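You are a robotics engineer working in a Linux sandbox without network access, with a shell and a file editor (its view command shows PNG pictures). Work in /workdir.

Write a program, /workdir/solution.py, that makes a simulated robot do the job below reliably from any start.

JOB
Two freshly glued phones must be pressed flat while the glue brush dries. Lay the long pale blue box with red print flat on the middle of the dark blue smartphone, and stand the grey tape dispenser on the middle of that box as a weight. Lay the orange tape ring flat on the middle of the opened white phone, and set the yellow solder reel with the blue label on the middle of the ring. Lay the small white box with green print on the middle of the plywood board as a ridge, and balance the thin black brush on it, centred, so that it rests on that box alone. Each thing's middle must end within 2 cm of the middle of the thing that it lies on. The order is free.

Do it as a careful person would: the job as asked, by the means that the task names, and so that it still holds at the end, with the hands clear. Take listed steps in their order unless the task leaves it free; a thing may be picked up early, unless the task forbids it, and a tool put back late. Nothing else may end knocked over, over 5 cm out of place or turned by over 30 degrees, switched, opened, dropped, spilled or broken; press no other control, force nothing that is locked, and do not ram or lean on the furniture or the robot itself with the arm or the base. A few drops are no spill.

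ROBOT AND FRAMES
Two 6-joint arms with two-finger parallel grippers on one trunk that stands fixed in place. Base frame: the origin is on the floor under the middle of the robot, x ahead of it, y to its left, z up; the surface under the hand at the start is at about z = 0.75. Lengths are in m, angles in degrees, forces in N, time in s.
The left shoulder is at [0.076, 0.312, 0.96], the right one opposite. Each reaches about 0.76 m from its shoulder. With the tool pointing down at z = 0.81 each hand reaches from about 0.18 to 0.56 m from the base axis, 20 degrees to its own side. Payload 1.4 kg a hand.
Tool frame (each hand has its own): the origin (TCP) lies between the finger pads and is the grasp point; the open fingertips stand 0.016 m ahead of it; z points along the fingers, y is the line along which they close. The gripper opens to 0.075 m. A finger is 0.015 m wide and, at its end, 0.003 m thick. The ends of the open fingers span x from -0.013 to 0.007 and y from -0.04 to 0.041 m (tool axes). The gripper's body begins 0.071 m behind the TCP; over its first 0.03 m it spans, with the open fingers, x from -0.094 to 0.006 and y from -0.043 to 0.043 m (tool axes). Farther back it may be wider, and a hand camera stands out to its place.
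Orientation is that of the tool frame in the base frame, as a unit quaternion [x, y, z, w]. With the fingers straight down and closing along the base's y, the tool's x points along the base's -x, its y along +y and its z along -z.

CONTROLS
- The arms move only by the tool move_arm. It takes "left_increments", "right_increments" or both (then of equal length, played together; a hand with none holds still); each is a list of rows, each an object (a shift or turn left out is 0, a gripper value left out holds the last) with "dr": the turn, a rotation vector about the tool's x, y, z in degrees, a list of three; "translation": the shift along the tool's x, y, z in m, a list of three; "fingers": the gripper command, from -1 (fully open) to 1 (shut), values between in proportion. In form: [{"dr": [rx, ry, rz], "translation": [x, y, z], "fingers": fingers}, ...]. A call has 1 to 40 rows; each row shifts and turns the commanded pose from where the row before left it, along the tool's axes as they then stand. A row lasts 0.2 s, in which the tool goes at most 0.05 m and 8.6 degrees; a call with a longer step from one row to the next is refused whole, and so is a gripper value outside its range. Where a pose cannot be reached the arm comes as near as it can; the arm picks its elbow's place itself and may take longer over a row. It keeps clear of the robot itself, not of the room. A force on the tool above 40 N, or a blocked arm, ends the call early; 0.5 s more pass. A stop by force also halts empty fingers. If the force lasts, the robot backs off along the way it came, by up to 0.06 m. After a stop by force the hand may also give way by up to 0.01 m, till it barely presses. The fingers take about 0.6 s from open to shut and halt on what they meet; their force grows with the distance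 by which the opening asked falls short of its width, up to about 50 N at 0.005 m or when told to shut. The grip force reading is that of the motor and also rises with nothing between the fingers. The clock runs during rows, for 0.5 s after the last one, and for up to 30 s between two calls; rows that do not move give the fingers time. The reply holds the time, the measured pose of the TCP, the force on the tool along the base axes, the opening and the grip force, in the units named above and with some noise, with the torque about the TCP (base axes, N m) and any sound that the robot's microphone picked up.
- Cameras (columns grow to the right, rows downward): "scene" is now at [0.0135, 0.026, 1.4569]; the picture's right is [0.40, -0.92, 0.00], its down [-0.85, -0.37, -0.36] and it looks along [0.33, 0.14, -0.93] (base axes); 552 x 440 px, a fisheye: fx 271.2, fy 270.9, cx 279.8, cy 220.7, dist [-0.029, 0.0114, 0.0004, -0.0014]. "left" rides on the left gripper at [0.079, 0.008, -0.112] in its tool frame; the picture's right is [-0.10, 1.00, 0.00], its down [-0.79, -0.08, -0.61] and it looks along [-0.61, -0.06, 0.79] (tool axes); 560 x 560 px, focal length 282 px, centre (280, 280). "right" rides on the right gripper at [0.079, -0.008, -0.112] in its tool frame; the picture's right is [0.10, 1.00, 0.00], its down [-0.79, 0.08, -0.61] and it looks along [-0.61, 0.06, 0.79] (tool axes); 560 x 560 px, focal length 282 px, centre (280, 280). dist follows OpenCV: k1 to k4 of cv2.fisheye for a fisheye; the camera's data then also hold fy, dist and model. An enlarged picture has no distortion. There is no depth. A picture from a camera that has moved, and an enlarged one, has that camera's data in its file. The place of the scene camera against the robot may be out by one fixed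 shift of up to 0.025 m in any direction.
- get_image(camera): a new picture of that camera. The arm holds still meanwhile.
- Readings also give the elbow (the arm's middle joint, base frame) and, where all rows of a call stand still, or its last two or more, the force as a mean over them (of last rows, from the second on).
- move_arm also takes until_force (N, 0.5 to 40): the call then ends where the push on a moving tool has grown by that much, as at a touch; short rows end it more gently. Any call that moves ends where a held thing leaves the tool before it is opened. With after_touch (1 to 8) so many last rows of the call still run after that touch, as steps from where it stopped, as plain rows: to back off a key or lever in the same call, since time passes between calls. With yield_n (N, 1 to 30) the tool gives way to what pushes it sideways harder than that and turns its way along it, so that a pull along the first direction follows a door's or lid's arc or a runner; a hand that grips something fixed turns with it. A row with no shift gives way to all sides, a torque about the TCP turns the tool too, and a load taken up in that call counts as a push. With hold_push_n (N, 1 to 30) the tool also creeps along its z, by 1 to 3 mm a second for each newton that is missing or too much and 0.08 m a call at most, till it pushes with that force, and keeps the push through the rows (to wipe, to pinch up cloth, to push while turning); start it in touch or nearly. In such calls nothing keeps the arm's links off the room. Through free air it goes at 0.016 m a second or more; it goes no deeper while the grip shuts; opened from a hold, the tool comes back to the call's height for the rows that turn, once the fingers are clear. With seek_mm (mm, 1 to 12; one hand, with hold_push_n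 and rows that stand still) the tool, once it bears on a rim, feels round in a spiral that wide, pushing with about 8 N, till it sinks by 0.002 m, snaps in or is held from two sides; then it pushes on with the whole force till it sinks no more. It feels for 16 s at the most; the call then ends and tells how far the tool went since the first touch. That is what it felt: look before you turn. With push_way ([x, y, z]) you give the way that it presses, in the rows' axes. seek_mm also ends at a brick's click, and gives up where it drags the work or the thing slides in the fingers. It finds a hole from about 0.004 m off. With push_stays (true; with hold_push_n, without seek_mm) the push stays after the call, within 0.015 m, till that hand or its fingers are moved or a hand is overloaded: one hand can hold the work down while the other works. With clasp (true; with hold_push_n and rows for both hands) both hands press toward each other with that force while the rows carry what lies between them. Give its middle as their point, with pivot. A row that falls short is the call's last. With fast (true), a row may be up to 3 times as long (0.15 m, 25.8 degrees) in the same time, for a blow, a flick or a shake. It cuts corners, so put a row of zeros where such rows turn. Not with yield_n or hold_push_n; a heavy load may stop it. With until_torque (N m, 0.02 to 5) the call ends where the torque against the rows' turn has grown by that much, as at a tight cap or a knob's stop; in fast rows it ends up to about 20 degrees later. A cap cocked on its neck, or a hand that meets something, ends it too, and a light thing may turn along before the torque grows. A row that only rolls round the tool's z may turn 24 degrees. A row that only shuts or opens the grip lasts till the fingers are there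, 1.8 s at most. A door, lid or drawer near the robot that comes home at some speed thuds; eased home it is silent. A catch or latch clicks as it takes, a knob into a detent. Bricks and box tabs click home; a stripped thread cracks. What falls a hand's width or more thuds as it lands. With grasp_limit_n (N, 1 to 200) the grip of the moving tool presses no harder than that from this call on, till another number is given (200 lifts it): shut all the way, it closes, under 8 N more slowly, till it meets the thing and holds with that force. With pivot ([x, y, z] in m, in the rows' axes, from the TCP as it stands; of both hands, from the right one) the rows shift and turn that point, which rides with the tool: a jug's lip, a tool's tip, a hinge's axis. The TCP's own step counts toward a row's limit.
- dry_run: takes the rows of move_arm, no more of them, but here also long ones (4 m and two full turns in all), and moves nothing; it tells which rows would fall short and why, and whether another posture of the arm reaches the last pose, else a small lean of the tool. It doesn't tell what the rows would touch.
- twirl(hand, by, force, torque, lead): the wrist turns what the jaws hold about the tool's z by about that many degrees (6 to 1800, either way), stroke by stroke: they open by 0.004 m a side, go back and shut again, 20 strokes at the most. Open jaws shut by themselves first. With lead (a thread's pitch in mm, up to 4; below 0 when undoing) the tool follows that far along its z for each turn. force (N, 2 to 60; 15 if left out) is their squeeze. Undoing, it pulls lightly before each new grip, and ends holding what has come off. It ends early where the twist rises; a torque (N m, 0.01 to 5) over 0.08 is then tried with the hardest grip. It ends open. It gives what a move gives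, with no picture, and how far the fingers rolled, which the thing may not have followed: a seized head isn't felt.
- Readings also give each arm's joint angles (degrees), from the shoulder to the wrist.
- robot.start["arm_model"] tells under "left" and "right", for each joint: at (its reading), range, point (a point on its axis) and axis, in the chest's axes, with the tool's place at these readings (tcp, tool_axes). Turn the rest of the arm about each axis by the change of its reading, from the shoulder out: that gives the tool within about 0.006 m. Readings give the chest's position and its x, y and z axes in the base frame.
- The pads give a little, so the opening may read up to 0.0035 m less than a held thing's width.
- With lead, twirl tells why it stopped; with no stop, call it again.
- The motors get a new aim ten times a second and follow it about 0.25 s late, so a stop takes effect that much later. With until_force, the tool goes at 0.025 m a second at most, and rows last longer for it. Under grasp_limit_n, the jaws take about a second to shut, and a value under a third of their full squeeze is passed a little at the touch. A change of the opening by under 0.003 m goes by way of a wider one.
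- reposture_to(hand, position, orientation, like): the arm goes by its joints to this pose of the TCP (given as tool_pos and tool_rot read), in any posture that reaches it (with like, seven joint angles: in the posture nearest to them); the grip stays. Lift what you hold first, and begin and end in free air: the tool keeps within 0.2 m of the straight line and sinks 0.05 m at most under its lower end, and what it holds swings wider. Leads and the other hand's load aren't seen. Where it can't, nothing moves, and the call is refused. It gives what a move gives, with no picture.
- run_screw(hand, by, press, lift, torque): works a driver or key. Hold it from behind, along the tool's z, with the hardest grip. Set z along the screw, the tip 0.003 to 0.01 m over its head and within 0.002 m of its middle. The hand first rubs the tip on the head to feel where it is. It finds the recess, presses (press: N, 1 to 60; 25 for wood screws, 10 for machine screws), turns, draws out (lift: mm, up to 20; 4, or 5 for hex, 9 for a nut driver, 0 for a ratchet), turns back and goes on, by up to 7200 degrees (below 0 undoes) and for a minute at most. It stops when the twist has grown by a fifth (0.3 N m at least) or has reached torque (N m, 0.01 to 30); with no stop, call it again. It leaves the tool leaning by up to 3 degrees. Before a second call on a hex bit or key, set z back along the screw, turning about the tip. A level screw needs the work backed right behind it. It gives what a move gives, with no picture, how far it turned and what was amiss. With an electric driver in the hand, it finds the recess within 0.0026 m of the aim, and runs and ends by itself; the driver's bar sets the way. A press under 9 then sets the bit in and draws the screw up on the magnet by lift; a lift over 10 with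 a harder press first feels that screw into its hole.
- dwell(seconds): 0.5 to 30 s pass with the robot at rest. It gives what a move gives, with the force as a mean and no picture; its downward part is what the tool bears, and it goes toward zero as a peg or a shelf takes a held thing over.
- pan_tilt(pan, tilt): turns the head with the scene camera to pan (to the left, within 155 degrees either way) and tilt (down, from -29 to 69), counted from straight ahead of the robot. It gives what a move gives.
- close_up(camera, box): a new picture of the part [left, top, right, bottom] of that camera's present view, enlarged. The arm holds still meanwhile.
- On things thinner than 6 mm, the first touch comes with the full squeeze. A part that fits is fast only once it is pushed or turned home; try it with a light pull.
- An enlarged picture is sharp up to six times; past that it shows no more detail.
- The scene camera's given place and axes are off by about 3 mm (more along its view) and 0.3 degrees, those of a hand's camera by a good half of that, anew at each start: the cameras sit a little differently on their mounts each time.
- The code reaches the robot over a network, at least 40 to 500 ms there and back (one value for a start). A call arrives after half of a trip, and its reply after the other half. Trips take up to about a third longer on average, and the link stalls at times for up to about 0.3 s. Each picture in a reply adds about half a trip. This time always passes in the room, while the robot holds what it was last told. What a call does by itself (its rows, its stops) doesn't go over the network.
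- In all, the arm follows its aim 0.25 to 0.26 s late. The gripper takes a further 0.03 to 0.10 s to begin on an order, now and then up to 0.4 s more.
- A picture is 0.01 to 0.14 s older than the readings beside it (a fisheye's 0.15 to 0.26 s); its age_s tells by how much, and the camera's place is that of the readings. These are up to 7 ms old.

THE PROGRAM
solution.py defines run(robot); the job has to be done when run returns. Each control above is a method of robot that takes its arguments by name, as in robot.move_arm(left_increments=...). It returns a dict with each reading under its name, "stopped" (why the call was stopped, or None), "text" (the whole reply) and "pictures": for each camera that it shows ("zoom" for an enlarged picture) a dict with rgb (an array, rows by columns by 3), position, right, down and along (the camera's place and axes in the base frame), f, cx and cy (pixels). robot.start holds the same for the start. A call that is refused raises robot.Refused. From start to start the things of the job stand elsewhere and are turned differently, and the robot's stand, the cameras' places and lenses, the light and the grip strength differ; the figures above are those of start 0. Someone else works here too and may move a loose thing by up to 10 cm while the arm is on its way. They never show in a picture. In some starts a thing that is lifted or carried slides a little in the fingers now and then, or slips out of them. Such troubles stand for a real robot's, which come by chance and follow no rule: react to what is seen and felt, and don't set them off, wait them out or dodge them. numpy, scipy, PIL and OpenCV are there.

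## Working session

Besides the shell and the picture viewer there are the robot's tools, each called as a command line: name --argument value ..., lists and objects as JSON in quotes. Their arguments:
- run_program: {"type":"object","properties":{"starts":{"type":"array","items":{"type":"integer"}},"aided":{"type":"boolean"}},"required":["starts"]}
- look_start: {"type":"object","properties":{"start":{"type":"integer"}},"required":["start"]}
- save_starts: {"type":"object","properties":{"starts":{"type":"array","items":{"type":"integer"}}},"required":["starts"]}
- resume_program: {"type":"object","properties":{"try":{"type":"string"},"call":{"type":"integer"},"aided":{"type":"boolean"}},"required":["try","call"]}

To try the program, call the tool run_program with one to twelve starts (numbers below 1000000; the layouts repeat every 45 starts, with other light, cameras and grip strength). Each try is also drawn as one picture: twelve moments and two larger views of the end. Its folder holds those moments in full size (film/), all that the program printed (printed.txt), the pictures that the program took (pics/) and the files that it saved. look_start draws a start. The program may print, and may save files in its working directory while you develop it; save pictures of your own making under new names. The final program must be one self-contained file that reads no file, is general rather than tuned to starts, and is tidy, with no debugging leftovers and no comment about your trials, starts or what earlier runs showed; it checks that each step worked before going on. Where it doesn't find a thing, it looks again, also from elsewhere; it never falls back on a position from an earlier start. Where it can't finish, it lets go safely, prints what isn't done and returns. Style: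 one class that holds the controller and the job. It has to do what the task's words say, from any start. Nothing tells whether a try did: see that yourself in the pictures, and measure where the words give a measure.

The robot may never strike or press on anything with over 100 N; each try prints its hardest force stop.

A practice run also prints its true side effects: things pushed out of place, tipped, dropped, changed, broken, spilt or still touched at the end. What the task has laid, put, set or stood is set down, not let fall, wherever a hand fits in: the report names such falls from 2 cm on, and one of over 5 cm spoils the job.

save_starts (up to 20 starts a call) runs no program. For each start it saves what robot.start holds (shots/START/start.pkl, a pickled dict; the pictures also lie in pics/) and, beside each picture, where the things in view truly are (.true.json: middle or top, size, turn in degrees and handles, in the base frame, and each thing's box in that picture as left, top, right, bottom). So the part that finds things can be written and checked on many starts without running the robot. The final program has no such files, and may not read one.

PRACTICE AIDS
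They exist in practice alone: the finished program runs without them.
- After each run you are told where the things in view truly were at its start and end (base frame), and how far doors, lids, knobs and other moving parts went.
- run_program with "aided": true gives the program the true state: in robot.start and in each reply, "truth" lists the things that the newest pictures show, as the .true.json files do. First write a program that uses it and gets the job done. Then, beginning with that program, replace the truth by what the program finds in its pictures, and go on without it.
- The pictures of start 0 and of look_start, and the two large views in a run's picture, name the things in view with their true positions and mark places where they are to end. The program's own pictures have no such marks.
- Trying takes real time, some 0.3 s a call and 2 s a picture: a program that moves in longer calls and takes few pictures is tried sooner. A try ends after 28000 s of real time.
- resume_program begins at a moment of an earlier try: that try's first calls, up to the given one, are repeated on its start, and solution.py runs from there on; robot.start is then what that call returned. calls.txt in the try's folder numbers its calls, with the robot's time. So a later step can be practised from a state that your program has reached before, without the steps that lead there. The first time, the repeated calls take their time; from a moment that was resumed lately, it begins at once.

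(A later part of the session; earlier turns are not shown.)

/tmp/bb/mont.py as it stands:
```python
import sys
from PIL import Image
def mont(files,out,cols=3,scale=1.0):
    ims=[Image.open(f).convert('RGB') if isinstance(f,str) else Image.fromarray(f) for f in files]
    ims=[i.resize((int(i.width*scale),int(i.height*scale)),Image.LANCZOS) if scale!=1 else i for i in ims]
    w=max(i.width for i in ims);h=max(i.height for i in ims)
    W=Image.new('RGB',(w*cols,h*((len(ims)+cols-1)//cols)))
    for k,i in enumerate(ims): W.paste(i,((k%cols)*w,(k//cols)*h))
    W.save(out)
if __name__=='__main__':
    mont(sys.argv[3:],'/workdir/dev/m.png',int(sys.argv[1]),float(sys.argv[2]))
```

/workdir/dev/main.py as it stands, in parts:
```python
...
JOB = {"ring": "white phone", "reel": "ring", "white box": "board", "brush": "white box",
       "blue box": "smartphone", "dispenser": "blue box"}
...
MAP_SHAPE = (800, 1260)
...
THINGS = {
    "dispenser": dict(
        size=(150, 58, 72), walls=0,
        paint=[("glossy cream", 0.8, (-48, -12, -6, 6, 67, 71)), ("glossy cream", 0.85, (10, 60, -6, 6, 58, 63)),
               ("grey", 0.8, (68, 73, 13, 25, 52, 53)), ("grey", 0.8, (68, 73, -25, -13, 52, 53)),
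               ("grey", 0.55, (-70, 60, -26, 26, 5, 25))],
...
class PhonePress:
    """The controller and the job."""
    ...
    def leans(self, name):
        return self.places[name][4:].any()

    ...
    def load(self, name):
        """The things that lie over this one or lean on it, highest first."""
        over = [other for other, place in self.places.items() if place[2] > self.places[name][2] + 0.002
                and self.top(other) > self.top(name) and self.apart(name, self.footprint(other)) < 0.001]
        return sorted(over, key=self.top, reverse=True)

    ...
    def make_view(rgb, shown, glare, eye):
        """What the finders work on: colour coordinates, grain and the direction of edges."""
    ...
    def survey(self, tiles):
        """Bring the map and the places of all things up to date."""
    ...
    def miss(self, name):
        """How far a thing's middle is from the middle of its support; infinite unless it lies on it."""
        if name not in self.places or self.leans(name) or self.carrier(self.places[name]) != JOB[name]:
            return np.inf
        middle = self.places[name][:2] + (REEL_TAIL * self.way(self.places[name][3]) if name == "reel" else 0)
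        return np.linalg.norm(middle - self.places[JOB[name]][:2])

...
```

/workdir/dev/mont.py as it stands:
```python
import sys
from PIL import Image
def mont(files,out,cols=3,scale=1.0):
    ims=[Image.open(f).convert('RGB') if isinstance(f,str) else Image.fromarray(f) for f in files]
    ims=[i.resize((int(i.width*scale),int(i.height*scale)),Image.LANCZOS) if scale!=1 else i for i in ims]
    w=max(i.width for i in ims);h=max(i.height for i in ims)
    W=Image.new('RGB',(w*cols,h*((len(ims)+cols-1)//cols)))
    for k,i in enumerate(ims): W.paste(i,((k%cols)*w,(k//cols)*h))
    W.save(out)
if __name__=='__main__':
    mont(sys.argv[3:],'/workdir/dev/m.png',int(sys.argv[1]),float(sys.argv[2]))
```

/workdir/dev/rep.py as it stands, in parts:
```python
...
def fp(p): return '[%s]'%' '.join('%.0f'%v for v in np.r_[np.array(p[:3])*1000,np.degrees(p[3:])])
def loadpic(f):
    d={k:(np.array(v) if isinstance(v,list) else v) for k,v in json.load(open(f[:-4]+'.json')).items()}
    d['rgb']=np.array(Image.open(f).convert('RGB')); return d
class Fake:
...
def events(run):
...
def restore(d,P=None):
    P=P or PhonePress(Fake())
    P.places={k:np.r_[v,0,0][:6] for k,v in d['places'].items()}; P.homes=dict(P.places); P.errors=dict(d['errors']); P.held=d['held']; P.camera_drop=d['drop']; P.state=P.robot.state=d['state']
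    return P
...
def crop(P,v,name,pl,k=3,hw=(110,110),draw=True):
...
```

```bash
cd /workdir; cp dev/main_v7.py solution.py; for f in dbg.py rep.py t22.py t23.py t24.py mock.py x_edge.py x_slip.py ed.py t7.py; do echo "#### $f"; cat dev/$f; done
```

```text
#### dbg.py


# ---- development wrapper (not part of the final program)
import pickle, time, traceback
np.set_printoptions(precision=1, suppress=True, linewidth=200)
TN={'blue cable box':'blue box','blue smartphone':'smartphone','tape dispenser':'dispenser','heat tape roll':'ring','solder reel':'reel','opened white phone':'white phone','small white cable box':'white box','plywood work board':'board','black board brush':'brush'}
def fp(p): return '[%s]'%' '.join('%.0f'%v for v in np.r_[np.array(p[:3])*1000,np.degrees(p[3:])])
class Spy:
    def __init__(s,r): s.r=r; s.start=r.start; s.Refused=r.Refused; s.n=0; s.truth={}; s.last=None
    def __getattr__(s,k):
        def f(**kw):
            s.n+=1; o=getattr(s.r,k)(**kw); s.last=o
            for t in o.get('truth',[]):
                if t['name'] in TN: s.truth[TN[t['name']]]=t
            return o
        return f
class Dbg(PhonePress):
    def __init__(s,robot):
        super().__init__(Spy(robot)); s.log=open('dbg.txt','w'); s.k=0; s.t0=time.time()
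    def say(s,*a): print('%3d %5.1f'%(s.robot.n,s.state['time']),*a,file=s.log,flush=True)
    def snap(s,tag,**kw):
        pickle.dump(dict(places={k:v.copy() for k,v in s.places.items()},errors=dict(s.errors),held=s.held,drop=s.camera_drop,truth=dict(s.robot.truth),
            state={k:v for k,v in s.state.items() if k not in('pictures','truth')},**kw),open('%03d_%s.pkl'%(s.robot.n,tag),'wb'))
    def survey(s,tiles):
        s.snap('survey'); super().survey(tiles)
        s.say('SURVEY drop %.0f real %.0f'%(s.camera_drop*1000,time.time()-s.t0),'; '.join('%s %s'%(n,fp(p)) for n,p in s.places.items()))
        T=s.robot.truth
        if 'board' in T and 'board' in s.places:
            s.off=np.median([(s.places[n][:2]-T[n]['centre'][:2])*1000 for n in T if n in s.places],0)
            s.say('   errs',' '.join(n+s.tr(n) for n in s.places),'TRUE',{n:round(1000*np.hypot(*(np.array(T[n]['centre'][:2])-T[JOB[n]]['centre'][:2]))) for n in JOB if n in T and JOB[n] in T and s.miss(n)<1})
        s.say('   miss',{n:round(float(s.miss(n))*1000,1) for n in JOB if s.miss(n)<1},'missing',[n for n in THINGS if n not in s.places])
    def fit(s,view,name,guess,*a):
        o=super().fit(view,name,guess,*a); s.fits.append(o); return o
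    fits=[]
    def tr(s,name):
        t=s.robot.truth.get(name)
        if t is None or name not in s.places: return ''
        return '(%.0f %.0f)'%tuple((s.places[name][:2]-t['centre'][:2])*1000-s.off)
    off=np.zeros(2)
    def track(s,view,name):
        s.fits=[]; old=s.places[name].copy(); ok=super().track(view,name); f0,f=s.fits[:2]
        mv=s.places[name]-old
        if view is not s.table_view or f[0]<1.3 and f0[1]>.35 or not ok or np.abs(mv[:2]).max()>.004:
            best=max(s.fits[2:],key=lambda f:f[0]*(f[1]>.35)) if len(s.fits)>2 else None
            s.say('   track',name,ok,'stay %.2f seen %.2f'%f0[:2],'best %.2f'%f[0],fp(f[2]-old),'MOVED '+fp(mv) if mv.any() else '','' if best is None else 'search %.2f %.2f %s'%(best[0],best[1],fp(best[2]-old)),s.tr(name))
        return ok
    def landmarks(s,*a):
        o=super().landmarks(*a); s.marks.append(len(o[0])); return o
    def hand_picture(s,hand):
        o=super().hand_picture(hand); s.snap('look',hand=hand); s.regs=[]; return o
    def register(s,picture,hand,stages):
        s.marks=[]; e=super().register(picture,hand,stages)
        s.regs.append(e)
        if len(s.regs)==2:
            a,b=s.regs; x=max(s.regs,key=lambda r:r[0])[1]
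            s.say('  look',hand,a[0],b[0],np.degrees(x[:3]),x[3:]*1000,'DIFFER' if np.abs(a[1]-b[1])[3:].max()>.003 else '')
        return e
    def go(s,hand,goal,*a):
        n=s.robot.n
        try: super().go(hand,goal,*a)
        finally:
            d=s.pose(hand)-goal; d[3:]=s.wrap(d[3:])
            s.say('    go',hand,fp(goal),'off',fp(d),'calls',s.robot.n-n,'slack %.1f'%s.slack(hand,goal[None])[0],'F',np.array(s.state[hand+'_ft_force']))
    def command(s,hand,rows,**kw):
        try: super().command(hand,rows,**kw)
        finally:
            t=s.state['text']
            extra=[l for l in t.splitlines() if not l.startswith(('time','left_','right_','chest','head pan','truth','left joints allow','right joints allow','stops so far'))]
            if extra: s.say('      text:',' | '.join(extra)[:300])
    def press(s,hand,*a):
        p=s.pose(hand); super().press(hand,*a); s.say('    press',fp(s.pose(hand)-p),'F',np.array(s.state[hand+'_ft_force']))
    def set_fingers(s,hand,o,**kw):
        p=s.pose(hand); super().set_fingers(hand,o,**kw); s.say('    fingers %.0f -> %.1f'%(o*1000,s.width(hand)*1000),s.state[hand+'_finger_force'],fp(s.pose(hand)-p))
    def best_hold(s,hand,grip,place,target,*a):
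        o=super().best_hold(hand,grip,place,target,*a)
        if o[0]<99 and (a or np.allclose(place,s.places[grip['name']])): s.say('  plan',grip['name'],{20:'RIM',9:'HOOK',0:''}[grip['rim']],target if isinstance(target,str) else fp(target),'%.2f'%o[0],hand,fp(s.compose(place,o[1])))
        return o
    def look_around(s,hand): s.say('LOOK AROUND',hand); super().look_around(hand)
    def advance(s,name):
        s.say('ADVANCE',name,fp(s.places[name]))
        try: super().advance(name)
        except Exception as e:
            s.say('TROUBLE',repr(e)); raise
def run(robot):
    Dbg(robot).run()
#### rep.py
# offline replay of recorded tries
import sys,glob,json,pickle,time,os
sys.path.insert(0,'/workdir/dev')
from PIL import Image
from main import *
import main
from mont import mont
np.set_printoptions(precision=2,suppress=True,linewidth=200)
TN={'blue cable box':'blue box','blue smartphone':'smartphone','tape dispenser':'dispenser','heat tape roll':'ring','solder reel':'reel','opened white phone':'white phone','small white cable box':'white box','plywood work board':'board','black board brush':'brush'}
def fp(p): return '[%s]'%' '.join('%.0f'%v for v in np.r_[np.array(p[:3])*1000,np.degrees(p[3:])])
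def loadpic(f):
    d={k:(np.array(v) if isinstance(v,list) else v) for k,v in json.load(open(f[:-4]+'.json')).items()}
    d['rgb']=np.array(Image.open(f).convert('RGB')); return d
class Fake:
    Refused=KeyError
    start={}
    def get_image(s,camera): return dict(s.state,pictures={camera:s.pic})
def events(run):
    run=glob.glob('/workdir/runs/'+run)[0]
    pics=[f for f in sorted(glob.glob(run+'/pics/*.png')) if not os.path.basename(f).startswith('000')]
    zooms=[f for f in pics if 'zoom' in f]; hands=[f for f in pics if 'left' in f or 'right' in f]
    out=[]
    for f in sorted(glob.glob(run+'/[0-9]*.pkl')):
        n,tag=os.path.basename(f)[:-4].split('_'); d=pickle.load(open(f,'rb')); d['n']=int(n); d['tag']=tag
        if tag=='survey': d['files'],zooms=zooms[:6],zooms[6:]
        elif tag=='look': d['files'],hands=hands[:1],hands[1:]
        out.append(d)
    return out
def restore(d,P=None):
    P=P or PhonePress(Fake())
    P.places={k:np.r_[v,0,0][:6] for k,v in d['places'].items()}; P.homes=dict(P.places); P.errors=dict(d['errors']); P.held=d['held']; P.camera_drop=d['drop']; P.state=P.robot.state=d['state']
    return P
def view_at(run,n):
    ev=events(run); i=[k for k,d in enumerate(ev) if d['n']==n][0]; j=max(k for k in range(i+1) if ev[k]['tag']=='survey')
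    P=restore(ev[j]); v=P.table_view=P.mosaic([loadpic(f) for f in ev[j]['files']])
    if i==j: return P,v
    restore(ev[j+1],P); v['bare']=P.bare(v['shown'],v['eye'],P.places); v['detail']={c:P.detail(v['rgb'],v['bare'],c) for c in (1,2)}
    restore(ev[i],P); P.registered_at={h:P.pose(h) for h in P.errors}; P.robot.pic=loadpic(ev[i]['files'][0])
    return P,P.look(ev[i]['hand'])
def crop(P,v,name,pl,k=3,hw=(110,110),draw=True):
    c=P.on_map(v['eye'],pl[:3]+[0,0,P.size(name)[2]/2]); o=c-hw
    im=cv2.warpAffine(v['rgb'].clip(0,255).astype(np.uint8),np.array([[1/k,0,o[1]],[0,1/k,o[0]]]),(int(2*hw[1]*k),int(2*hw[0]*k)),flags=cv2.INTER_CUBIC|cv2.WARP_INVERSE_MAP)
    if draw:
        for p in (P.on_map(v['eye'],P.put(P.edge_points(name,pl,v['eye'])[0],pl))-o)*k: cv2.circle(im,(int(p[1]),int(p[0])),1,(0,255,0),-1)
        if draw==2:
          for i,(col,sh,reg) in enumerate(THINGS[name]['paint']):
            for p in (P.on_map(v['eye'],P.put(P.region_points(reg)[::3],pl))-o)*k: cv2.circle(im,(int(p[1]),int(p[0])),1,[(255,0,255),(0,0,255),(0,255,255),(255,0,0)][i%4],-1)
    return im
def parts(P,v,name,pl):
    out=[]
    for col,sh,reg in THINGS[name]['paint']:
        t=P.sample(v,(*v['tones'][:3],P.colour(v,col)),P.region_points(reg),pl[None])
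        out.append('%s %.2f: '%(col,t[3].mean())+' '.join(f%tuple(np.percentile(x,[20,80])) for x,f in zip(t,('%3d-%3d','%5.2f/%5.2f','%5.2f/%5.2f'))))
    return ' | '.join(out)
def cached(pat='*'):
    for f in sorted(glob.glob('/workdir/cache/%s.pkl'%pat)):
        d=pickle.load(open(f,'rb')); P=PhonePress(Fake()); P.places=d['places']
        yield os.path.basename(f)[:-4],P,P.make_view(d['rgb'].astype(np.float32),np.unpackbits(d['shown']).reshape(MAP_SHAPE)>0,d['eye'])
#### t22.py
# awkward landings: replay the survey after each drop, against the truth
from rep import *
def cases(pats):
    for pat in pats:
      for run in sorted(glob.glob('/workdir/runs/'+pat)):
        ns=[(int(l.split()[0]),l.split('LIES ')[1].split(' [')[0]) for l in open(run+'/dbg.txt') if ' LIES ' in l]
        for n,name in ns: yield os.path.basename(run),n,name
def truth_err(P,T,name,off):
    t=T[name]; pl=P.places[name]
    c=P.put(np.array([[REEL_TAIL*1.3*(name=='reel'),0,P.size(name)[2]/2]]),pl)[0]
    e=(c-t['centre'])*1000-np.r_[off,0]
    lean=np.degrees(np.arccos(min(1,P.attitude(pl)[2,2])))
    return e,lean,t['tilt']
if __name__=='__main__':
  part=int(sys.argv[1]); names=sys.argv[3:]
  for run,n,name in [c for c in cases(sys.argv[2].split(',')) if not names or c[2] in names][part::2]:
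    ev=events(run); d=[x for x in ev if x['n']==n and x['tag']=='survey'][0]
    P=restore(d); t0=time.time(); P.survey([loadpic(f) for f in d['files']]); T=d['truth']
    off=np.median([(P.places[k][:2]-T[k]['centre'][:2])*1000 for k in ('board','smartphone','white phone','white box','blue box') if k in P.places and k in T],0)
    out=[]
    for k in [name]+([JOB[name]] if JOB[name] in JOB else []):
        if k in P.places and k in T:
            e,l,tl=truth_err(P,T,k,off); out.append('%s err %s lean %.0f/%d %s'%(k,e.round(),l,tl,'BAD' if np.abs(e).max()>5 or abs(l-tl)>6 else ''))
    print(run[4:],n,' | '.join(out),'missing',[k for k in THINGS if k not in P.places],'leaning',[k for k in P.places if P.leans(k)],'%.0fs'%(time.time()-t0),flush=True)
#### t23.py
from t22 import *
class D(PhonePress):
    def fit_leaning(s,view,name,guess,ground):
        t=time.time(); o=super().fit_leaning(view,name,guess,ground); print('      lean',name,fp(guess),'->',fp(o[2]),'%.2f seen %.2f unrest %.2f'%(*o[:2],s.unrest(name,o[2],ground)),'%.1fs'%(time.time()-t)); return o
    def search(s,view,name,around=None):
        t=time.time(); o=super().search(view,name,around); print('   search',name,'%.2f'%o[0],fp(o[1]),'%.1fs'%(time.time()-t)); return o
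    def track(s,view,name):
        k=s.places[name]; st,seen,_=s.fit(view,name,k,(0.0005,)); sc,_,p=s.fit(view,name,k)
        o=super().track(view,name)
        if sc<1.45 or np.abs(s.places[name]-k)[:3].max()>.003 or s.leans(name): print('track',name,o,'stay %.2f best %.2f seen %.2f'%(st,sc,seen),fp(k),'->',fp(s.places[name]))
        return o
run,n=sys.argv[1],int(sys.argv[2])
d=[x for x in events(run) if x['n']==n and x['tag']=='survey'][0]
P=restore(d,D(Fake())); tiles=[loadpic(f) for f in d['files']]; P.survey(tiles); v=P.mosaic(tiles)
print({k:(t['centre'],t['yaw'],t['tilt']) for k,t in d['truth'].items() if k in sys.argv[3:]})
mont([crop(P,v,k,P.places[k]) for k in sys.argv[3:] if k in P.places],'/tmp/a.png')
#### t24.py
# collect head views of the dispenser (cropped) with its fitted place, for refining its model
from rep import *
out=[]
for run in sorted(glob.glob('/workdir/runs/02[02358]_*'))[int(sys.argv[1])::2]:
    run=os.path.basename(run); ev=[d for d in events(run) if d['tag']=='survey' and len(d['files'])==6]
    if len(ev)<2: continue
    picks=[ev[1],ev[-1]]
    if run.startswith(('028','023')):
        ns=[int(l.split()[0]) for l in open('/workdir/runs/'+run+'/dbg.txt') if ' LIES dispenser' in l]; picks=[d for d in ev if d['n'] in ns]
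    for d in picks:
        if 'dispenser' not in d['places'] or 'dispenser' not in d['truth']: continue
        P=restore(d); v=P.mosaic([loadpic(f) for f in d['files']]); P.table_view=v
        if run.startswith(('028','023')): P.track(v,'dispenser')
        sc,seen,pl=P.fit(v,'dispenser',P.places['dispenser']); T=d['truth']
        off=np.median([(P.places[k][:2]-T[k]['centre'][:2]) for k in ('board','white phone','white box') if k in P.places and k in T],0)
        c=P.on_map(v['eye'],pl[:3]+[0,0,.036]).astype(int); o=(c-130).clip(0); sl=np.s_[o[0]:o[0]+260,o[1]:o[1]+260]
        out.append(dict(run=run,n=d['n'],place=pl,score=sc,eye=v['eye'],o=o,rgb=v['rgb'][sl].astype(np.float16),glare=v['glare'][sl].copy(),truth=T['dispenser'],off=off))
        print(run,d['n'],'%.2f'%sc,fp(pl),T['dispenser']['centre'],T['dispenser']['yaw'],T['dispenser']['tilt'],(off*1000).round(),flush=True)
pickle.dump(out,open('/workdir/cache_disp%s.pkl'%sys.argv[1],'wb'))
#### mock.py
# kinematic mock: runs the whole job logic on the saved layouts, without pictures
from rep import *
def layout(s):
    T={}
    for k in (s,s+45):
      if os.path.exists(f'/workdir/shots/{k}'):
        for c in ['scene','left','right']:
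            for t in json.load(open(f'/workdir/shots/{k}/pics/000_{c}.true.json'))['things']:
                if t['name'] in TN: T[TN[t['name']]]=t
    yaw={'dispenser':180,'brush':180,'reel':-90,'smartphone':90}
    pl={n:np.array([*t['centre'][:2],.75,np.radians(t['yaw']+yaw.get(n,0)),0,0]) for n,t in T.items()}
    if 'reel' in pl: pl['reel'][0]-=.015
    else: pl['reel']=pl['white phone']+(.035,-.131,0,-np.pi/2,0,0)
    return pl
class Mock:
    class Refused(Exception): pass
    def __init__(s):
        s.start={'stopped':None,'time':0}
        for h,p in (('left',[.26,.47,.98]),('right',[.32,-.09,.96])): s.start.update({h+'_tool_pos':p,h+'_tool_rot':[0,1,0,0],h+'_grip_width':.075})
        s.st=dict(s.start); s.worst=9
    def move_arm(s,**k):
        h='left' if 'left_increments' in k else 'right'; st=s.st=dict(s.st); P=s.P
        p,R=np.array(st[h+'_tool_pos']),Rotation.from_quat(st[h+'_tool_rot'])
        assert 0<len(k[h+'_increments'])<=40
        for r in k[h+'_increments']:
            t,d=np.array(r.get('translation',[0,0,0.])),np.array(r.get('dr',[0,0,0.])); assert np.linalg.norm(t)<=.05 and np.linalg.norm(d)<=8.6
            p=p+R.apply(t); R=R*Rotation.from_rotvec(np.radians(d))
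            if 'fingers' in r:
                w=(1-r['fingers'])/2*.075
                if w==0 and P.working:
                    for n in JOB:
                        if np.linalg.norm(P.places[n][:2]-p[:2])<.045 and abs(p[2]-P.places[n][2]-.018)<.018 and not P.load(n): w=P.working[1]['width']/1000
                st[h+'_grip_width']=w
            st[h+'_tool_pos'],st[h+'_tool_rot']=p,R.as_quat(); P.state=st
            s.worst=min(s.worst,P.slack(h,P.pose(h)[None])[0])
        st['time']+=.2*len(k[h+'_increments'])+.5
        return st
class M(PhonePress):
    def set_up_head(s): pass
    def head_tiles(s): pass
    def survey(s,t): pass
    def look(s,h): pass
    def track(s,v,n): return True
    def check_hold(s,*a): pass
    def look_around(s,h): pass
    def draw_in(s,h):
        s.out.append('HOOK %s'%fp(s.pose(h))); super().draw_in(h); s.places['ring']=s.moved(h,s.places['ring'],0,-.016)
    def best_hold(s,*a):
        o=super().best_hold(*a); s.cost=o[0]; return o
    def approach(s,h,g,hold,t):
        s.t=t; return super().approach(h,g,hold,t)
    def pick(s,h,g,hold):
        n=g['name']; super().pick(h,g,hold); s.out.append('%s%s %s%.0f%s %.1f'%(n[:2]+n[-1],'' if isinstance(s.t,str) else '>SPOT',h[0],np.degrees(hold[4]),' RIM%.0f'%np.degrees(hold[5]) if g['rim'] else '',s.cost))
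if __name__=='__main__':
  import io,contextlib
  for k in eval(sys.argv[1]):
    R=Mock(); P=R.P=M(R); P.out=[]; P.places=layout(k); P.homes=dict(P.places); b=io.StringIO()
    for h in P.errors: P.errors[h]=np.array(eval(sys.argv[2])) if len(sys.argv)>2 else np.zeros(6)
    with contextlib.redirect_stdout(b): P.run()
    print(k,'|'.join(P.out),'w%.1f'%R.worst,b.getvalue().replace('The job is done.\n','').replace('\n',' ')[:300],flush=True)
#### x_edge.py
class X(Dbg):
    dropped=(); goal=None; told=0
    def travel(s,hand,goal,*a):
        if s.held and s.dropped.count(s.held['name'])<2:
            s.rng=getattr(s,'rng',None) or np.random.default_rng(int(abs(s.robot.start['left_tool_pos'][0])*1e4))
            far=np.linalg.norm((goal-s.pose(hand))[:2])
            if far>0.03: s.goal=goal; s.left=s.rng.uniform(0.015,min(far,0.12))
        try: super().travel(hand,goal,*a)
        finally: s.goal=None
    def command(s,hand,rows,**kw):
        if s.goal is not None and s.held:
            p=s.pose(hand); q=p[:3].copy(); R=s.axes(p)
            for k,r in enumerate(rows):
                q+=R@np.array(r['translation']); R=R@Rotation.from_rotvec(np.radians(r['dr'])).as_matrix()
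                if np.linalg.norm((q-s.goal[:3])[:2])<s.left+.008:
                    name=s.held['name']; s.dropped+=(name,)
                    rows=rows[:k+1]+[{'fingers':-1.0},{}]
                    s.state=s.robot.move_arm(**{hand+'_increments':rows}); s.follow_held()
                    s.say('DROPPED',name,fp(s.places[name]))
                    w=s.width; s.width=lambda h:0
                    try: super().command(hand,[{}])
                    finally: s.width=w
        super().command(hand,rows,**kw)
    def survey(s,t):
        super().survey(t)
        if len(s.dropped)>s.told:
            s.told=len(s.dropped); n=s.dropped[-1]
            t=s.robot.truth[n]; s.say('   LIES',n,t['centre'],t['yaw'],'tilt',t['tilt'],fp(s.places[n]) if n in s.places else None)
def run(robot): X(robot).run()
#### x_slip.py
class X(Dbg):
    dropped=(); goal=None
    def travel(s,hand,goal,*a):
        if s.held and s.held['name'] not in s.dropped:
            s.rng=getattr(s,'rng',None) or np.random.default_rng(int(abs(s.robot.start['left_tool_pos'][0])*1e4))
            s.goal=goal; s.left=s.rng.uniform(0.0,0.85)*np.linalg.norm((goal-s.pose(hand))[:2])
        try: super().travel(hand,goal,*a)
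        finally: s.goal=None
    def command(s,hand,rows,**kw):
        if s.goal is not None and s.held:
            p=s.pose(hand); q=p[:3].copy(); R=s.axes(p)
            for k,r in enumerate(rows):
                q+=R@np.array(r['translation']); R=R@Rotation.from_rotvec(np.radians(r['dr'])).as_matrix()
                if np.linalg.norm((q-s.goal[:3])[:2])<s.left+.002:
                    name=s.held['name']; s.dropped+=(name,)
                    rows=rows[:k+1]+[{'fingers':-1.0},{}]
                    s.state=s.robot.move_arm(**{hand+'_increments':rows}); s.follow_held(); s.held=None
                    s.say('DROPPED',name,fp(s.places[name]))
                    s.places[name]=next(s.restings(name,s.places[name],s.places[name][:3]+(0,0,1)))
                    raise RuntimeError('dropped '+name)
        super().command(hand,rows,**kw)
    def survey(s,t):
        super().survey(t)
        if s.dropped:
            t=s.robot.truth[s.dropped[-1]]; s.say('   LIES',s.dropped[-1],t['centre'],t['yaw'],t.get('tilt'),fp(s.places[s.dropped[-1]]) if s.dropped[-1] in s.places else None)
def run(robot): X(robot).run()
#### ed.py
class Ed:
    def __init__(s,f='/workdir/dev/main.py'): s.f=f; s.s=open(f).read()
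    def rep(s,a,b,n=1):
        assert s.s.count(a)==n,(s.s.count(a),a); s.s=s.s.replace(a,b)
    def between(s,a,b,new):
        i=s.s.index(a); j=s.s.index(b,i); s.s=s.s[:i]+new+s.s[j:]
    def save(s): open(s.f,'w').write(s.s)
#### t7.py
# replay hand looks: registration + stay/score of the tracked things
from rep import *
for run in sys.argv[1:]:
    ev=events(run); log=open(glob.glob('/workdir/runs/'+run)[0]+'/dbg.txt').read().splitlines(); last=None
    for d in ev:
        if d['tag']!='look': continue
        names=[l.split('track ')[1].split(' True')[0].split(' False')[0] for l in log if l.split()[0]==str(d['n']) and ' track ' in l]
        P,v=view_at(run,d['n'])
        for n in names:
            pl=P.places[n]; st,seen,_=P.fit(v,n,pl,(0.0005,)); sc,_,p=P.fit(v,n,pl); ok=P.track(v,n)
            print(d['n'],n,'stay %.2f best %.2f seen %.2f'%(st,sc,seen),fp(p-pl),ok,'MOVED '+fp(P.places[n]-pl) if P.places[n] is not pl else '',flush=True)
```

```bash
cd /workdir/dev; export OMP_NUM_THREADS=1; (timeout 570 python3 t22.py 0 '028*,023*' reel dispenser > /tmp/o0.txt 2>&1 &) ; timeout 570 python3 t22.py 1 '028*,023*' reel dispenser > /tmp/o1.txt 2>&1; sleep 3; cat /tmp/o0.txt /tmp/o1.txt
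```

```text
start18 105 reel err [-2. -1.  1.] lean 15/16  | ring err [-0. -0.  1.] lean 0/0  missing [] leaning ['reel'] 6s
start18 473 dispenser err [ 2.  1. -1.] lean 17/18  | blue box err [-1.  0.  0.] lean 0/0  missing [] leaning ['dispenser'] 20s
start29 155 reel err [-1. -1.  1.] lean 15/15  | ring err [ 2. -4.  1.] lean 0/0  missing [] leaning ['reel'] 6s
start32 130 reel err [-3. -3. -1.] lean 8/10  | ring err [-0. -1.  1.] lean 0/0  missing [] leaning ['reel'] 6s
start32 583 dispenser err [ 3. -2.  0.] lean 0/0  | blue box err [-1.  0.  0.] lean 0/0  missing ['ring'] leaning ['reel'] 19s
start40 139 reel err [-5. -2.  1.] lean 17/17  | ring err [-2. -1.  1.] lean 0/0  missing [] leaning ['reel'] 8s
start40 641 dispenser err [-0. -0.  0.] lean 0/0  | blue box err [2. 2. 0.] lean 0/0  missing [] leaning [] 20s
start6 169 reel err [-0.  2.  0.] lean 11/11  | ring err [ 0. -0.  1.] lean 0/1  missing [] leaning ['reel'] 8s
start6 705 dispenser err [ 1. -1. -0.] lean 15/15  | blue box err [0. 0. 0.] lean 0/0  missing [] leaning ['dispenser', 'brush'] 34s
start7 158 reel err [-3. -1.  0.] lean 0/1  | ring err [-1.  1.  1.] lean 0/0  missing [] leaning [] 6s
start7 622 dispenser err [-2. -0.  0.] lean 20/21  | blue box err [-1. -0.  0.] lean 0/0  missing [] leaning ['dispenser'] 38s
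start244 127 reel err [ 1. -5. -6.] lean 0/14 BAD | ring err [-1. -1.  1.] lean 0/0  missing [] leaning [] 6s
start244 400 dispenser err [2. 1. 0.] lean 0/0  | blue box err [0. 0. 0.] lean 0/0  missing [] leaning [] 7s
start18 131 reel err [-2. -0.  0.] lean 0/1  | ring err [ 0. -0.  1.] lean 0/1  missing [] leaning [] 21s
start29 127 reel err [-0. -2.  0.] lean 0/1  | ring err [ 1. -1.  1.] lean 0/0  missing [] leaning [] 6s
start29 668 dispenser err [ 2.  2. -1.] lean 14/14  | blue box err [0. 0. 0.] lean 0/0  missing ['brush'] leaning ['dispenser'] 17s
start32 180 reel err [-3. -1.  0.] lean 0/1  | ring err [-0. -0.  1.] lean 0/2  missing [] leaning [] 9s
start32 612 dispenser err [ 2. -2.  0.] lean 0/0  | blue box err [-1. -1.  0.] lean 0/0  missing ['ring'] leaning ['reel'] 24s
start40 266 reel err [-0. -2.  1.] lean 15/14  | ring err [-2. -1.  1.] lean 0/0  missing [] leaning ['reel'] 9s
start6 142 reel err [-1. -1. -1.] lean 11/11  | ring err [ 1. -1.  1.] lean 0/0  missing [] leaning ['reel'] 6s
start6 626 dispenser err [ 2.  1. -0.] lean 16/16  | blue box err [ 1. -1.  0.] lean 0/0  missing [] leaning ['dispenser', 'brush'] 24s
start7 130 reel err [-3.  1.  0.] lean 16/17  | ring err [-1. -0.  1.] lean 0/0  missing [] leaning ['reel'] 6s
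start7 553 dispenser err [-1. -1. -1.] lean 8/10  | blue box err [-1. -1. -0.] lean 7/8  missing [] leaning ['dispenser', 'blue box'] 29s
start244 102 reel err [-2. -2. -1.] lean 13/14  | ring err [-1. -1.  1.] lean 0/0  missing [] leaning ['reel'] 14s
start244 160 reel err [-3. -0.  1.] lean 0/0  | ring err [-1. -1.  1.] lean 0/0  missing [] leaning [] 8s
start244 436 dispenser err [1. 1. 0.] lean 0/0  | blue box err [0. 1. 0.] lean 0/0  missing [] leaning [] 1s
start246 136 reel err [-4. -2.  1.] lean 0/0  | ring err [-3. -1.  1.] lean 0/0  missing [] leaning [] 1s
start246 383 dispenser err [-0.  0.  0.] lean 0/0  | blue box err [ 0. -1.  0.] lean 0/0  missing [] leaning [] 6s
start252 112 reel err [-3. -0.  1.] lean 0/1  | ring err [-0. -1.  1.] lean 0/1  missing [] leaning [] 1s
start252 363 dispenser err [1. 2. 0.] lean 0/0  | blue box err [-6. -5.  0.] lean 0/0 BAD missing [] leaning [] 1s
```

```bash
cd /workdir/dev; export OMP_NUM_THREADS=1; tail -4 /tmp/o0.txt; pgrep -f t22.py; time timeout 500 python3 mock.py "range(0,45,2)" > /tmp/m0.txt 2>&1 & cd /workdir/dev; export OMP_NUM_THREADS=1; timeout 500 python3 mock.py "range(1,45,2)" > /tmp/m1.txt 2>&1; wait; cat /tmp/m0.txt /tmp/m1.txt | sort -n | cut -c1-220
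```

```text
start7 622 dispenser err [-2. -0.  0.] lean 20/21  | blue box err [-1. -0.  0.] lean 0/0  missing [] leaning ['dispenser'] 38s
start244 127 reel err [ 1. -5. -6.] lean 0/14 BAD | ring err [-1. -1.  1.] lean 0/0  missing [] leaning [] 6s
start244 400 dispenser err [2. 1. 0.] lean 0/0  | blue box err [0. 0. 0.] lean 0/0  missing [] leaning [] 7s
start246 105 reel err [-2.  0. -0.] lean 12/12  | ring err [-2.  0.  1.] lean 0/0  missing [] leaning ['reel'] 3s
30704
30707
0 HOOK [745 93 775 -66 45 43]|rig l45 RIM31 3.9|rel r25 0.0|whx r15 0.3|brh r15 0.1|blx l25 0.6|dir l35 0.5 w0.5 
1 rig r40 0.3|rel r25 0.0|whx l25 0.2|brh r15 0.4|blx l20 0.7|dir l30 0.4 w0.1 
2 rig r45 0.7|rel r25 0.0|whx r15 0.5|brh r15 0.0|blx l30 0.5|dir l35 0.6 w0.3 
3 rig l45 0.5|rel r25 0.1|whx l25 0.2|brh r15 0.4|blx l15 0.7|dir l25 0.3 w-0.0 
4 rig l30 0.1|rel r20 0.0|whx r15 0.3|brh r15 0.2|blx l15 0.6|dir l15 0.4 w0.5 
5 rig l45 0.5|rel r25 0.0|whx r15 0.3|brh r15 0.1|blx l20 0.7|dir l30 0.4 w0.4 
6 rig l45 RIM31 4.1|rel r15 0.0|whx l30 0.2|brh r15 0.5|blx l15 0.5|dir l25 0.4 w0.4 
7 rig l45 0.5|rel r25 0.0|whx r15 0.3|brh r15 0.1|blx l25 0.5|dir l35 0.5 w0.3 
8 rig>SPOT l45 RIM21 2.1|rig r30 0.1|rel r35 0.2|whx r15 0.4|brh r15 0.1|blx l35 0.9|dir l40 0.4 w0.5 
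9 rig l45 0.5|rel r25 0.0|whx l20 0.1|brh r15 0.5|blx l25 0.6|dir l35 0.5 w0.2 
10 rig l45 0.5|rel r25 0.0|whx r15 0.4|brh r15 0.1|blx l25 0.7|dir l35 0.5 w0.2 
11 rig l35 0.2|rel r20 0.0|whx l25 0.2|brh r15 0.4|blx l15 0.6|dir l15 0.4 w0.5 
12 rig l40 0.3|rel r25 0.1|whx r15 0.3|brh r20 0.1|blx l20 0.9|dir l30 0.4 w0.5 
13 rig r35 0.2|rel r15 0.0|whx r15 0.4|brh r15 0.1|blx l15 0.3|dir l25 0.4 w0.4 
14 rig l35 0.2|rel r15 0.0|whx l20 0.1|brh r15 0.4|blx l15 0.7|dir l15 0.4 w0.1 
15 rig l30 0.1|rel r20 0.0|whx l15 0.1|brh r5 0.6|blx l15 0.6|dir l15 0.4 w0.5 
16 rig l45 RIM23 2.2|rel r20 0.0|whx l15 0.1|brh r15 0.4|blx l15 0.6|dir l15 0.4 w0.5 
17 rig l40 0.3|rel r25 0.1|whx r15 0.4|brh r15 0.1|blx l25 0.7|dir l30 0.6 w0.5 
18 rig r45 0.7|rel r25 0.0|whx r15 0.4|brh r15 0.1|blx l25 0.6|dir l35 0.4 w0.0 
19 rig l35 0.2|rel r15 0.0|whx l25 0.2|brh r5 0.4|blx l15 0.4|dir l15 0.4 w0.4 
20 rig l45 0.5|rel r15 0.0|whx l25 0.1|brh r15 0.5|blx l15 0.4|dir l25 0.4 w0.4 
21 rig l45 0.5|rel r25 0.0|whx r15 0.3|brh r15 0.1|blx l25 1.0|dir l35 0.5 w0.5 
22 rig l45 0.5|rel r25 0.1|whx r15 0.3|brh r15 0.1|blx l25 0.6|dir l30 0.6 w0.5 
23 rig r40 0.3|rel r15 0.0|whx l40 0.4|brh r15 0.5|blx l15 0.4|dir l25 0.4 w0.4 
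24 rig>SPOT l45 RIM15 1.6|rig r35 0.2|rel r35 0.2|whx r15 0.4|brh r15 0.1|blx l25 2.2|dir l35 0.2 w-0.3 
25 rig>SPOT l45 RIM17 1.7|rig r30 0.1|rel r35 0.2|whx r15 0.4|brh r15 0.1|blx l30 2.5|dir l35 0.3 w0.3 
26 rig l40 0.3|rel r25 0.1|whx r15 0.3|brh r15 0.1|blx l15 0.7|dir l25 0.3 w0.0 
27 rig l35 0.2|rel r15 0.0|whx r15 0.4|brh r15 0.1|blx l15 0.5|dir l15 0.4 w0.5 
28 rig r35 0.2|rel r15 0.0|whx r15 0.4|brh r15 0.1|blx l15 0.4|dir l25 0.4 w0.5 
29 rig l45 0.5|rel r25 0.0|whx l15 0.1|brh r15 0.5|blx l25 0.6|dir l35 0.5 w0.5 
30 rig l40 0.3|rel r25 0.1|whx l15 0.1|brh r30 1.4|blx l20 0.8|dir l30 0.5 w0.5 
31 rig l30 0.1|rel r20 0.0|whx l20 0.1|brh r15 0.5|blx l15 0.6|dir l15 0.4 w0.5 
32 rig l45 RIM19 1.9|rel r15 0.0|whx r15 0.3|brh r10 0.2|blx l15 0.4|dir l25 0.4 w0.4 
33 rig l40 0.3|rel r25 0.1|whx r15 0.3|brh r15 0.1|blx l25 0.6|dir l30 0.6 w0.5 
34 rig l45 RIM27 2.6|rel r15 0.0|whx r15 0.4|brh r15 0.2|blx r40 0.5|dir l25 0.4 w0.5 
35 rig l45 RIM25 2.4|rel r20 0.0|whx l30 0.2|brh r15 0.4|blx l15 0.6|dir l15 0.4 w0.5 
36 rig r45 RIM21 2.0|rel r25 0.0|whx r15 0.4|brh r15 0.1|blx l30 0.7|dir l35 0.6 w0.5 
37 rig l45 0.5|rel r25 0.0|whx l30 0.2|brh r15 0.5|blx l20 1.1|dir l30 0.3 w0.0 
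38 rig>SPOT l45 RIM13 1.5|rig r30 0.1|rel r35 0.2|whx r15 0.5|brh r15 0.1|blx l25 2.1|dir l35 0.2 w0.2 
39 rig>SPOT l45 RIM-27 2.7|rig r35 0.2|rel r35 0.2|whx r20 0.4|brh r15 0.1|blx l30 1.0|dir l35 0.3 w0.5 
40 rig r45 RIM9 1.3|rel r35 0.2|whx r15 0.4|brh r15 0.1|blx l35 0.8|dir l40 0.4 w0.5 
41 rig r45 RIM23 2.2|rel r40 0.3|whx r25 0.4|brh r25 0.2|blx l30 0.8|dir l35 0.5 w0.2 
42 rig l30 0.1|rel r20 0.0|whx r15 0.3|brh r15 0.1|blx l15 0.5|dir l15 0.4 w0.5 
43 rig r40 0.3|rel r15 0.0|whx r15 0.4|brh r15 0.1|blx l15 0.4|dir l25 0.4 w0.4 
44 rig l45 RIM29 3.4|rel r15 0.0|whx l30 0.2|brh r15 0.5|blx l15 0.5|dir l15 0.4 w0.5 
real	2m13.974s
user	2m3.327s
sys	0m3.762s
```

```bash
cd /workdir/dev; export OMP_NUM_THREADS=1; cat /tmp/o0.txt | tail -4; ls ../runs | grep -E '^02[0-5]' | tr '\n' ' '
cat > t25.py <<'EOF'
# normal recorded surveys: no false leans or losses
from rep import *
runs=[os.path.basename(r) for p in sys.argv[2].split(',') for r in sorted(glob.glob('/workdir/runs/'+p))]
for run in runs[int(sys.argv[1])::2]:
    ev=events(run); out=[]
    for i,d in enumerate(ev):
        if d['tag']!='survey' or len(d['files'])<6: continue
        P=restore(d); t0=time.time(); P.survey([loadpic(f) for f in d['files']])
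        s='%d:%.0fs'%(d['n'],time.time()-t0)
        lean=[k+fp(P.places[k]) for k in P.places if P.leans(k)]; miss=[k for k in THINGS if k not in P.places]
        if lean: s+=' LEAN %s'%lean
        if miss: s+=' MISSING %s'%miss
        if i+1<len(ev):
            nx=ev[i+1]['places']
            df=[k+fp(P.places[k][:3]-nx[k][:3]) for k in nx if k in P.places and np.abs(P.places[k][:3]-nx[k][:3]).max()>.002]
            if df and ev[i+1]['tag']=='look': s+=' DIFF %s'%df
        else: s+=' END %s'%{n:round(float(P.miss(n))*1000) if P.miss(n)<1 else None for n in JOB}
        out.append(s)
    print(run,' '.join(out),flush=True)
EOF
(timeout 560 python3 t25.py 0 '022*,025*,020*' > /tmp/o0.txt 2>&1 &) ; timeout 560 python3 t25.py 1 '022*,025*,020*' > /tmp/o1.txt 2>&1; sleep 5; cat /tmp/o0.txt /tmp/o1.txt
```

```text
start246 105 reel err [-2.  0. -0.] lean 12/12  | ring err [-2.  0.  1.] lean 0/0  missing [] leaning ['reel'] 3s
start246 349 dispenser err [ 0. -2.  0.] lean 0/0  | blue box err [ 0. -1.  0.] lean 0/0  missing [] leaning [] 16s
start252 77 reel err [-3. -3.  1.] lean 0/0  | ring err [-0. -1.  1.] lean 0/1  missing [] leaning [] 6s
start252 320 blue box err [-0.  1.  0.] lean 0/0  missing ['dispenser'] leaning [] 19s
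020_start151 020_start152 020_start155 020_start158 020_start160 020_start163 020_start173 020_start180 021_start181 021_start184 021_start187 021_start192 021_start205 021_start216 022_start216 022_start227 022_start228 022_start230 022_start234 022_start235 022_start236 022_start239 022_start240 022_start243 023_start244 023_start246 023_start247 023_start249 023_start251 023_start252 024_start276 024_start283 024_start299 024_start300 024_start301 024_start302 024_start303 024_start304 024_start305 024_start307 024_start309 024_start310 025_start276 025_start283 025_start300 025_start302 025_start304 025_start305 022_start216 11:2s 54:3s 91:1s 123:1s 161:1s 196:1s 232:1s END {'ring': 4, 'reel': 1, 'white box': 4, 'brush': 3, 'blue box': 1, 'dispenser': 2}
022_start228 12:1s 50:1s 84:1s 121:1s 166:1s 201:1s 238:1s END {'ring': 4, 'reel': 6, 'white box': 3, 'brush': 3, 'blue box': 3, 'dispenser': 1}
022_start234 12:1s 51:1s 76:1s 116:1s 151:1s 192:1s 225:1s 268:6s END {'ring': 4, 'reel': 2, 'white box': 1, 'brush': 3, 'blue box': 1, 'dispenser': 3}
022_start236 12:2s 46:1s 82:1s 117:1s 158:1s 189:1s 226:1s END {'ring': 3, 'reel': 2, 'white box': 4, 'brush': 5, 'blue box': 1, 'dispenser': 3}
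022_start240 12:1s DIFF ['dispenser[6 0 0]'] 54:2s DIFF ['dispenser[6 0 0]'] 89:2s DIFF ['dispenser[6 0 0]'] 123:2s DIFF ['dispenser[6 0 0]'] 159:2s DIFF ['dispenser[6 0 0]'] 192:2s DIFF ['dispenser[2 -1 0]'] 228:1s END {'ring': 3, 'reel': 3, 'white box': 2, 'brush': 1, 'blue box': 3, 'dispenser': 3}
025_start276 11:1s 62:1s 101:1s 139:1s 187:1s 220:1s 258:6s END {'ring': 3, 'reel': 5, 'white box': 1, 'brush': 1, 'blue box': 3, 'dispenser': 3}
025_start300 12:1s 49:1s 75:1s 109:1s 147:1s 186:10s 220:1s 261:6s END {'ring': 6, 'reel': 5, 'white box': 6, 'brush': 7, 'blue box': 2, 'dispenser': 6}
025_start304 12:1s 57:4s 97:1s 139:1s 179:2s 214:1s 252:6s END {'ring': 8, 'reel': 2, 'white box': 2, 'brush': 5, 'blue box': 3, 'dispenser': 1}
020_start151 12:1s DIFF ['dispenser[-3 -1 0]'] 43:4s 76:4s DIFF ['dispenser[-2 1 0]', 'ring[28 4 -30]'] 120:1s 158:1s 196:1s DIFF ['dispenser[-2 0 0]'] 235:1s DIFF ['dispenser[-2 0 0]'] 270:1s DIFF ['dispenser[-2 -1 0]'] 312:12s END {'ring': 4, 'reel': 1, 'white box': 5, 'brush': 5, 'blue box': 4, 'dispenser': 6}
020_start155 11:1s 44:1s 77:1s 117:1s 156:1s 191:1s 224:6s END {'ring': 7, 'reel': 3, 'white box': 5, 'brush': 6, 'blue box': 4, 'dispenser': 0}
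022_start227 11:1s 56:1s 93:1s 133:1s 168:1s 206:1s 244:6s END {'ring': 2, 'reel': 2, 'white box': 3, 'brush': 6, 'blue box': 2, 'dispenser': 1}
022_start230 12:1s 53:1s 90:1s 123:1s 162:1s 203:1s 219:1s 232:1s 276:6s END {'ring': 4, 'reel': 3, 'white box': 6, 'brush': 1, 'blue box': 5, 'dispenser': 1}
022_start235 12:1s 50:1s 81:1s 116:1s 155:1s 191:1s 226:6s END {'ring': 4, 'reel': 5, 'white box': 1, 'brush': 3, 'blue box': 2, 'dispenser': 3}
022_start239 12:1s 49:1s DIFF ['dispenser[4 0 0]'] 85:1s 125:1s 163:1s 197:1s 234:6s END {'ring': 8, 'reel': 1, 'white box': 3, 'brush': 7, 'blue box': 2, 'dispenser': 3}
022_start243 10:1s 60:1s DIFF ['dispenser[-2 0 0]'] 91:1s DIFF ['dispenser[-2 0 0]'] 120:1s DIFF ['dispenser[-2 0 0]'] 154:1s DIFF ['dispenser[-2 0 0]'] 189:1s 224:6s END {'ring': 4, 'reel': 2, 'white box': 1, 'brush': 4, 'blue box': 3, 'dispenser': 4}
025_start283 11:1s 47:1s 84:1s 115:1s 156:9s 192:1s 230:6s END {'ring': 2, 'reel': 2, 'white box': 8, 'brush': 2, 'blue box': 2, 'dispenser': 2}
025_start302 11:1s 54:1s 89:1s 119:1s 157:1s 191:1s 224:1s END {'ring': 3, 'reel': 1, 'white box': 1, 'brush': 3, 'blue box': 3, 'dispenser': 2}
025_start305 12:1s 57:1s 89:1s 126:1s 147:1s 184:1s 218:1s 253:1s END {'ring': 2, 'reel': 3, 'white box': 1, 'brush': 5, 'blue box': 4, 'dispenser': 5}
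020_start152 12:1s DIFF ['dispenser[-2 -1 0]'] 50:1s DIFF ['dispenser[-2 -1 0]'] 86:1s DIFF ['dispenser[-2 -1 0]'] 119:1s DIFF ['dispenser[-2 -1 0]'] 162:1s DIFF ['dispenser[-2 -1 0]'] 196:1s DIFF ['dispenser[-2 -1 0]'] 234:6s END {'ring': 0, 'reel': 2, 'white box': 1, 'brush': 1, 'blue box': 3, 'dispenser': 1}
020_start158 10:1s 45:1s 81:1s 112:1s 147:1s 180:1s 218:6s END {'ring': 4, 'reel': 2, 'white box': 3, 'brush': 3, 'blue box': 1, 'dispenser': 1}
020_start163 11:1s 47:1s 78:1s 112:1s 151:1s 183:1s 217:1s END {'ring': 6, 'reel': 4, 'white box': 3, 'brush': 4, 'blue box': 1, 'dispenser': 4}
020_start180 10:1s 36:4s 84:4s 116:1s 154:1s 192:1s 227:1s 267:1s END {'ring': 6, 'reel': 3, 'white box': 3, 'brush': 5, 'blue box': 2, 'dispenser': 4}
```

```bash
cd /workdir/dev; export OMP_NUM_THREADS=1; cat > t26.py <<'EOF'
from rep import *
C=sum((pickle.load(open('/workdir/cache_disp%d.pkl'%i,'rb')) for i in (0,1)),[])
P=PhonePress(Fake())
def full(c):
    rgb=np.zeros((*MAP_SHAPE,3),np.float32); gl=np.zeros(MAP_SHAPE,bool); sh=gl.copy(); o=c['o']; h,w=c['glare'].shape; sl=np.s_[o[0]:o[0]+h,o[1]:o[1]+w]
    rgb[sl]=c['rgb']; gl[sl]=c['glare']; sh[sl]=True
    return P.make_view(rgb,sh,gl,c['eye'])
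if __name__=='__main__':
  for i,c in enumerate(C): print(i,c['run'],c['n'],'%.2f'%c['score'],fp(c['place']),c['truth']['tilt'])
  ims=[]
  for i in eval(sys.argv[1]):
    c=C[i]; v=full(c); ims+= [crop(P,v,'dispenser',c['place'],4,(95,95),draw=False),crop(P,v,'dispenser',c['place'],4,(95,95))]
  mont(ims,'/tmp/a.png')
EOF
python3 t26.py "[0,1,4]"; cat mont.py
```

```text
0 020_start151 43 1.56 [478 437 750 2 0 0] 4
1 020_start151 312 1.43 [505 150 783 -88 0 0] 0
2 020_start155 44 1.66 [445 278 750 0 0 0] 0
3 020_start155 224 1.44 [493 60 783 -80 0 0] 0
4 020_start160 43 1.59 [505 342 750 0 0 0] 0
5 020_start160 352 1.47 [612 84 783 -60 0 0] 0
6 020_start173 59 1.58 [555 296 750 1 0 0] 2
7 020_start173 312 1.50 [608 72 783 -48 0 0] 0
8 022_start216 54 1.61 [553 225 750 1 0 0] 0
9 022_start216 232 1.46 [552 62 783 -72 0 0] 0
10 022_start228 50 1.59 [446 382 750 1 0 0] 0
11 022_start228 238 1.45 [551 175 783 -80 0 0] 0
12 022_start234 51 1.57 [556 256 750 1 0 0] 0
13 022_start234 268 1.41 [580 118 783 -69 0 0] 0
14 022_start236 46 1.55 [413 468 750 -0 0 0] 0
15 022_start236 226 1.49 [519 184 783 -91 0 0] 0
16 022_start240 54 1.60 [466 307 750 0 0 0] 0
17 022_start240 228 1.46 [510 175 783 -90 0 0] 0
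18 023_start244 400 1.56 [413 310 750 331 0 0] 0
19 023_start244 436 1.49 [499 135 783 -89 0 0] 0
20 025_start276 62 1.62 [415 355 750 0 0 0] 0
21 025_start276 258 1.41 [513 74 783 -90 0 0] 0
22 025_start300 49 1.51 [442 441 750 0 0 0] 0
23 025_start300 261 1.43 [559 155 783 -80 0 0] 0
24 025_start304 57 1.68 [436 286 750 0 0 0] 0
25 025_start304 252 1.45 [493 76 783 -90 0 0] 0
26 028_start18 473 1.44 [517 122 782 -32 9 -8] 18
27 028_start32 583 1.46 [496 112 783 -72 0 0] 0
28 028_start32 612 1.45 [498 111 783 -76 0 0] 0
29 028_start6 626 1.52 [465 152 774 -57 18 2] 16
30 028_start6 705 1.53 [462 117 768 -85 1 16] 15
31 020_start152 50 1.57 [471 424 750 1 0 0] 0
32 020_start152 234 1.44 [570 153 783 -80 0 0] 0
33 020_start158 45 1.63 [512 224 750 0 0 0] 0
34 020_start158 218 1.44 [513 75 783 -90 0 0] 0
35 020_start163 47 1.63 [482 359 750 2 0 0] 4
36 020_start163 217 1.47 [510 76 783 -90 0 0] 0
37 020_start180 36 1.59 [442 416 750 0 0 0] 0
38 020_start180 267 1.50 [576 128 783 -72 0 0] 0
39 022_start227 56 1.63 [413 314 750 0 0 0] 0
40 022_start227 244 1.41 [570 69 783 -59 0 0] 0
41 022_start230 53 1.58 [428 403 750 0 0 0] 0
42 022_start230 276 1.45 [564 108 783 -79 0 0] 0
43 022_start235 50 1.64 [460 310 750 1 0 0] 0
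44 022_start235 226 1.45 [547 115 783 -80 0 0] 0
45 022_start239 49 1.63 [351 312 750 0 0 0] 0
46 022_start239 234 1.44 [504 103 783 -91 0 0] 0
47 022_start243 60 1.57 [466 315 750 0 0 0] 0
48 022_start243 224 1.40 [562 75 783 -59 0 0] 0
49 023_start246 349 1.44 [488 292 750 330 0 0] 0
50 023_start246 383 1.43 [552 130 783 -80 0 0] 0
51 023_start252 320 0.39 [499 168 783 -65 0 0] 26
52 023_start252 363 1.56 [493 116 783 -90 0 0] 0
53 025_start283 47 1.59 [415 302 750 0 0 0] 2
54 025_start283 230 1.45 [514 79 783 -89 0 0] 0
55 025_start302 54 1.59 [464 291 750 0 0 0] 0
56 025_start302 224 1.46 [527 63 783 -81 0 0] 0
57 025_start305 57 1.59 [486 351 750 1 0 0] 0
58 025_start305 253 1.45 [507 142 783 -91 0 0] 0
59 028_start29 668 1.49 [532 194 773 -49 17 -3] 14
60 028_start40 641 1.46 [613 87 783 -45 0 0] 0
61 028_start7 553 1.62 [506 205 756 -5 1 -8] 10
62 028_start7 622 1.08 [538 167 783 23 0 0] 21
import sys
from PIL import Image
def mont(files,out,cols=3,scale=1.0):
    ims=[Image.open(f).convert('RGB') if isinstance(f,str) else Image.fromarray(f) for f in files]
    ims=[i.resize((int(i.width*scale),int(i.height*scale)),Image.LANCZOS) if scale!=1 else i for i in ims]
    w=max(i.width for i in ims);h=max(i.height for i in ims)
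    W=Image.new('RGB',(w*cols,h*((len(ims)+cols-1)//cols)))
    for k,i in enumerate(ims): W.paste(i,((k%cols)*w,(k//cols)*h))
    W.save(out)
if __name__=='__main__':
    mont(sys.argv[3:],'/workdir/dev/m.png',int(sys.argv[1]),float(sys.argv[2]))
```

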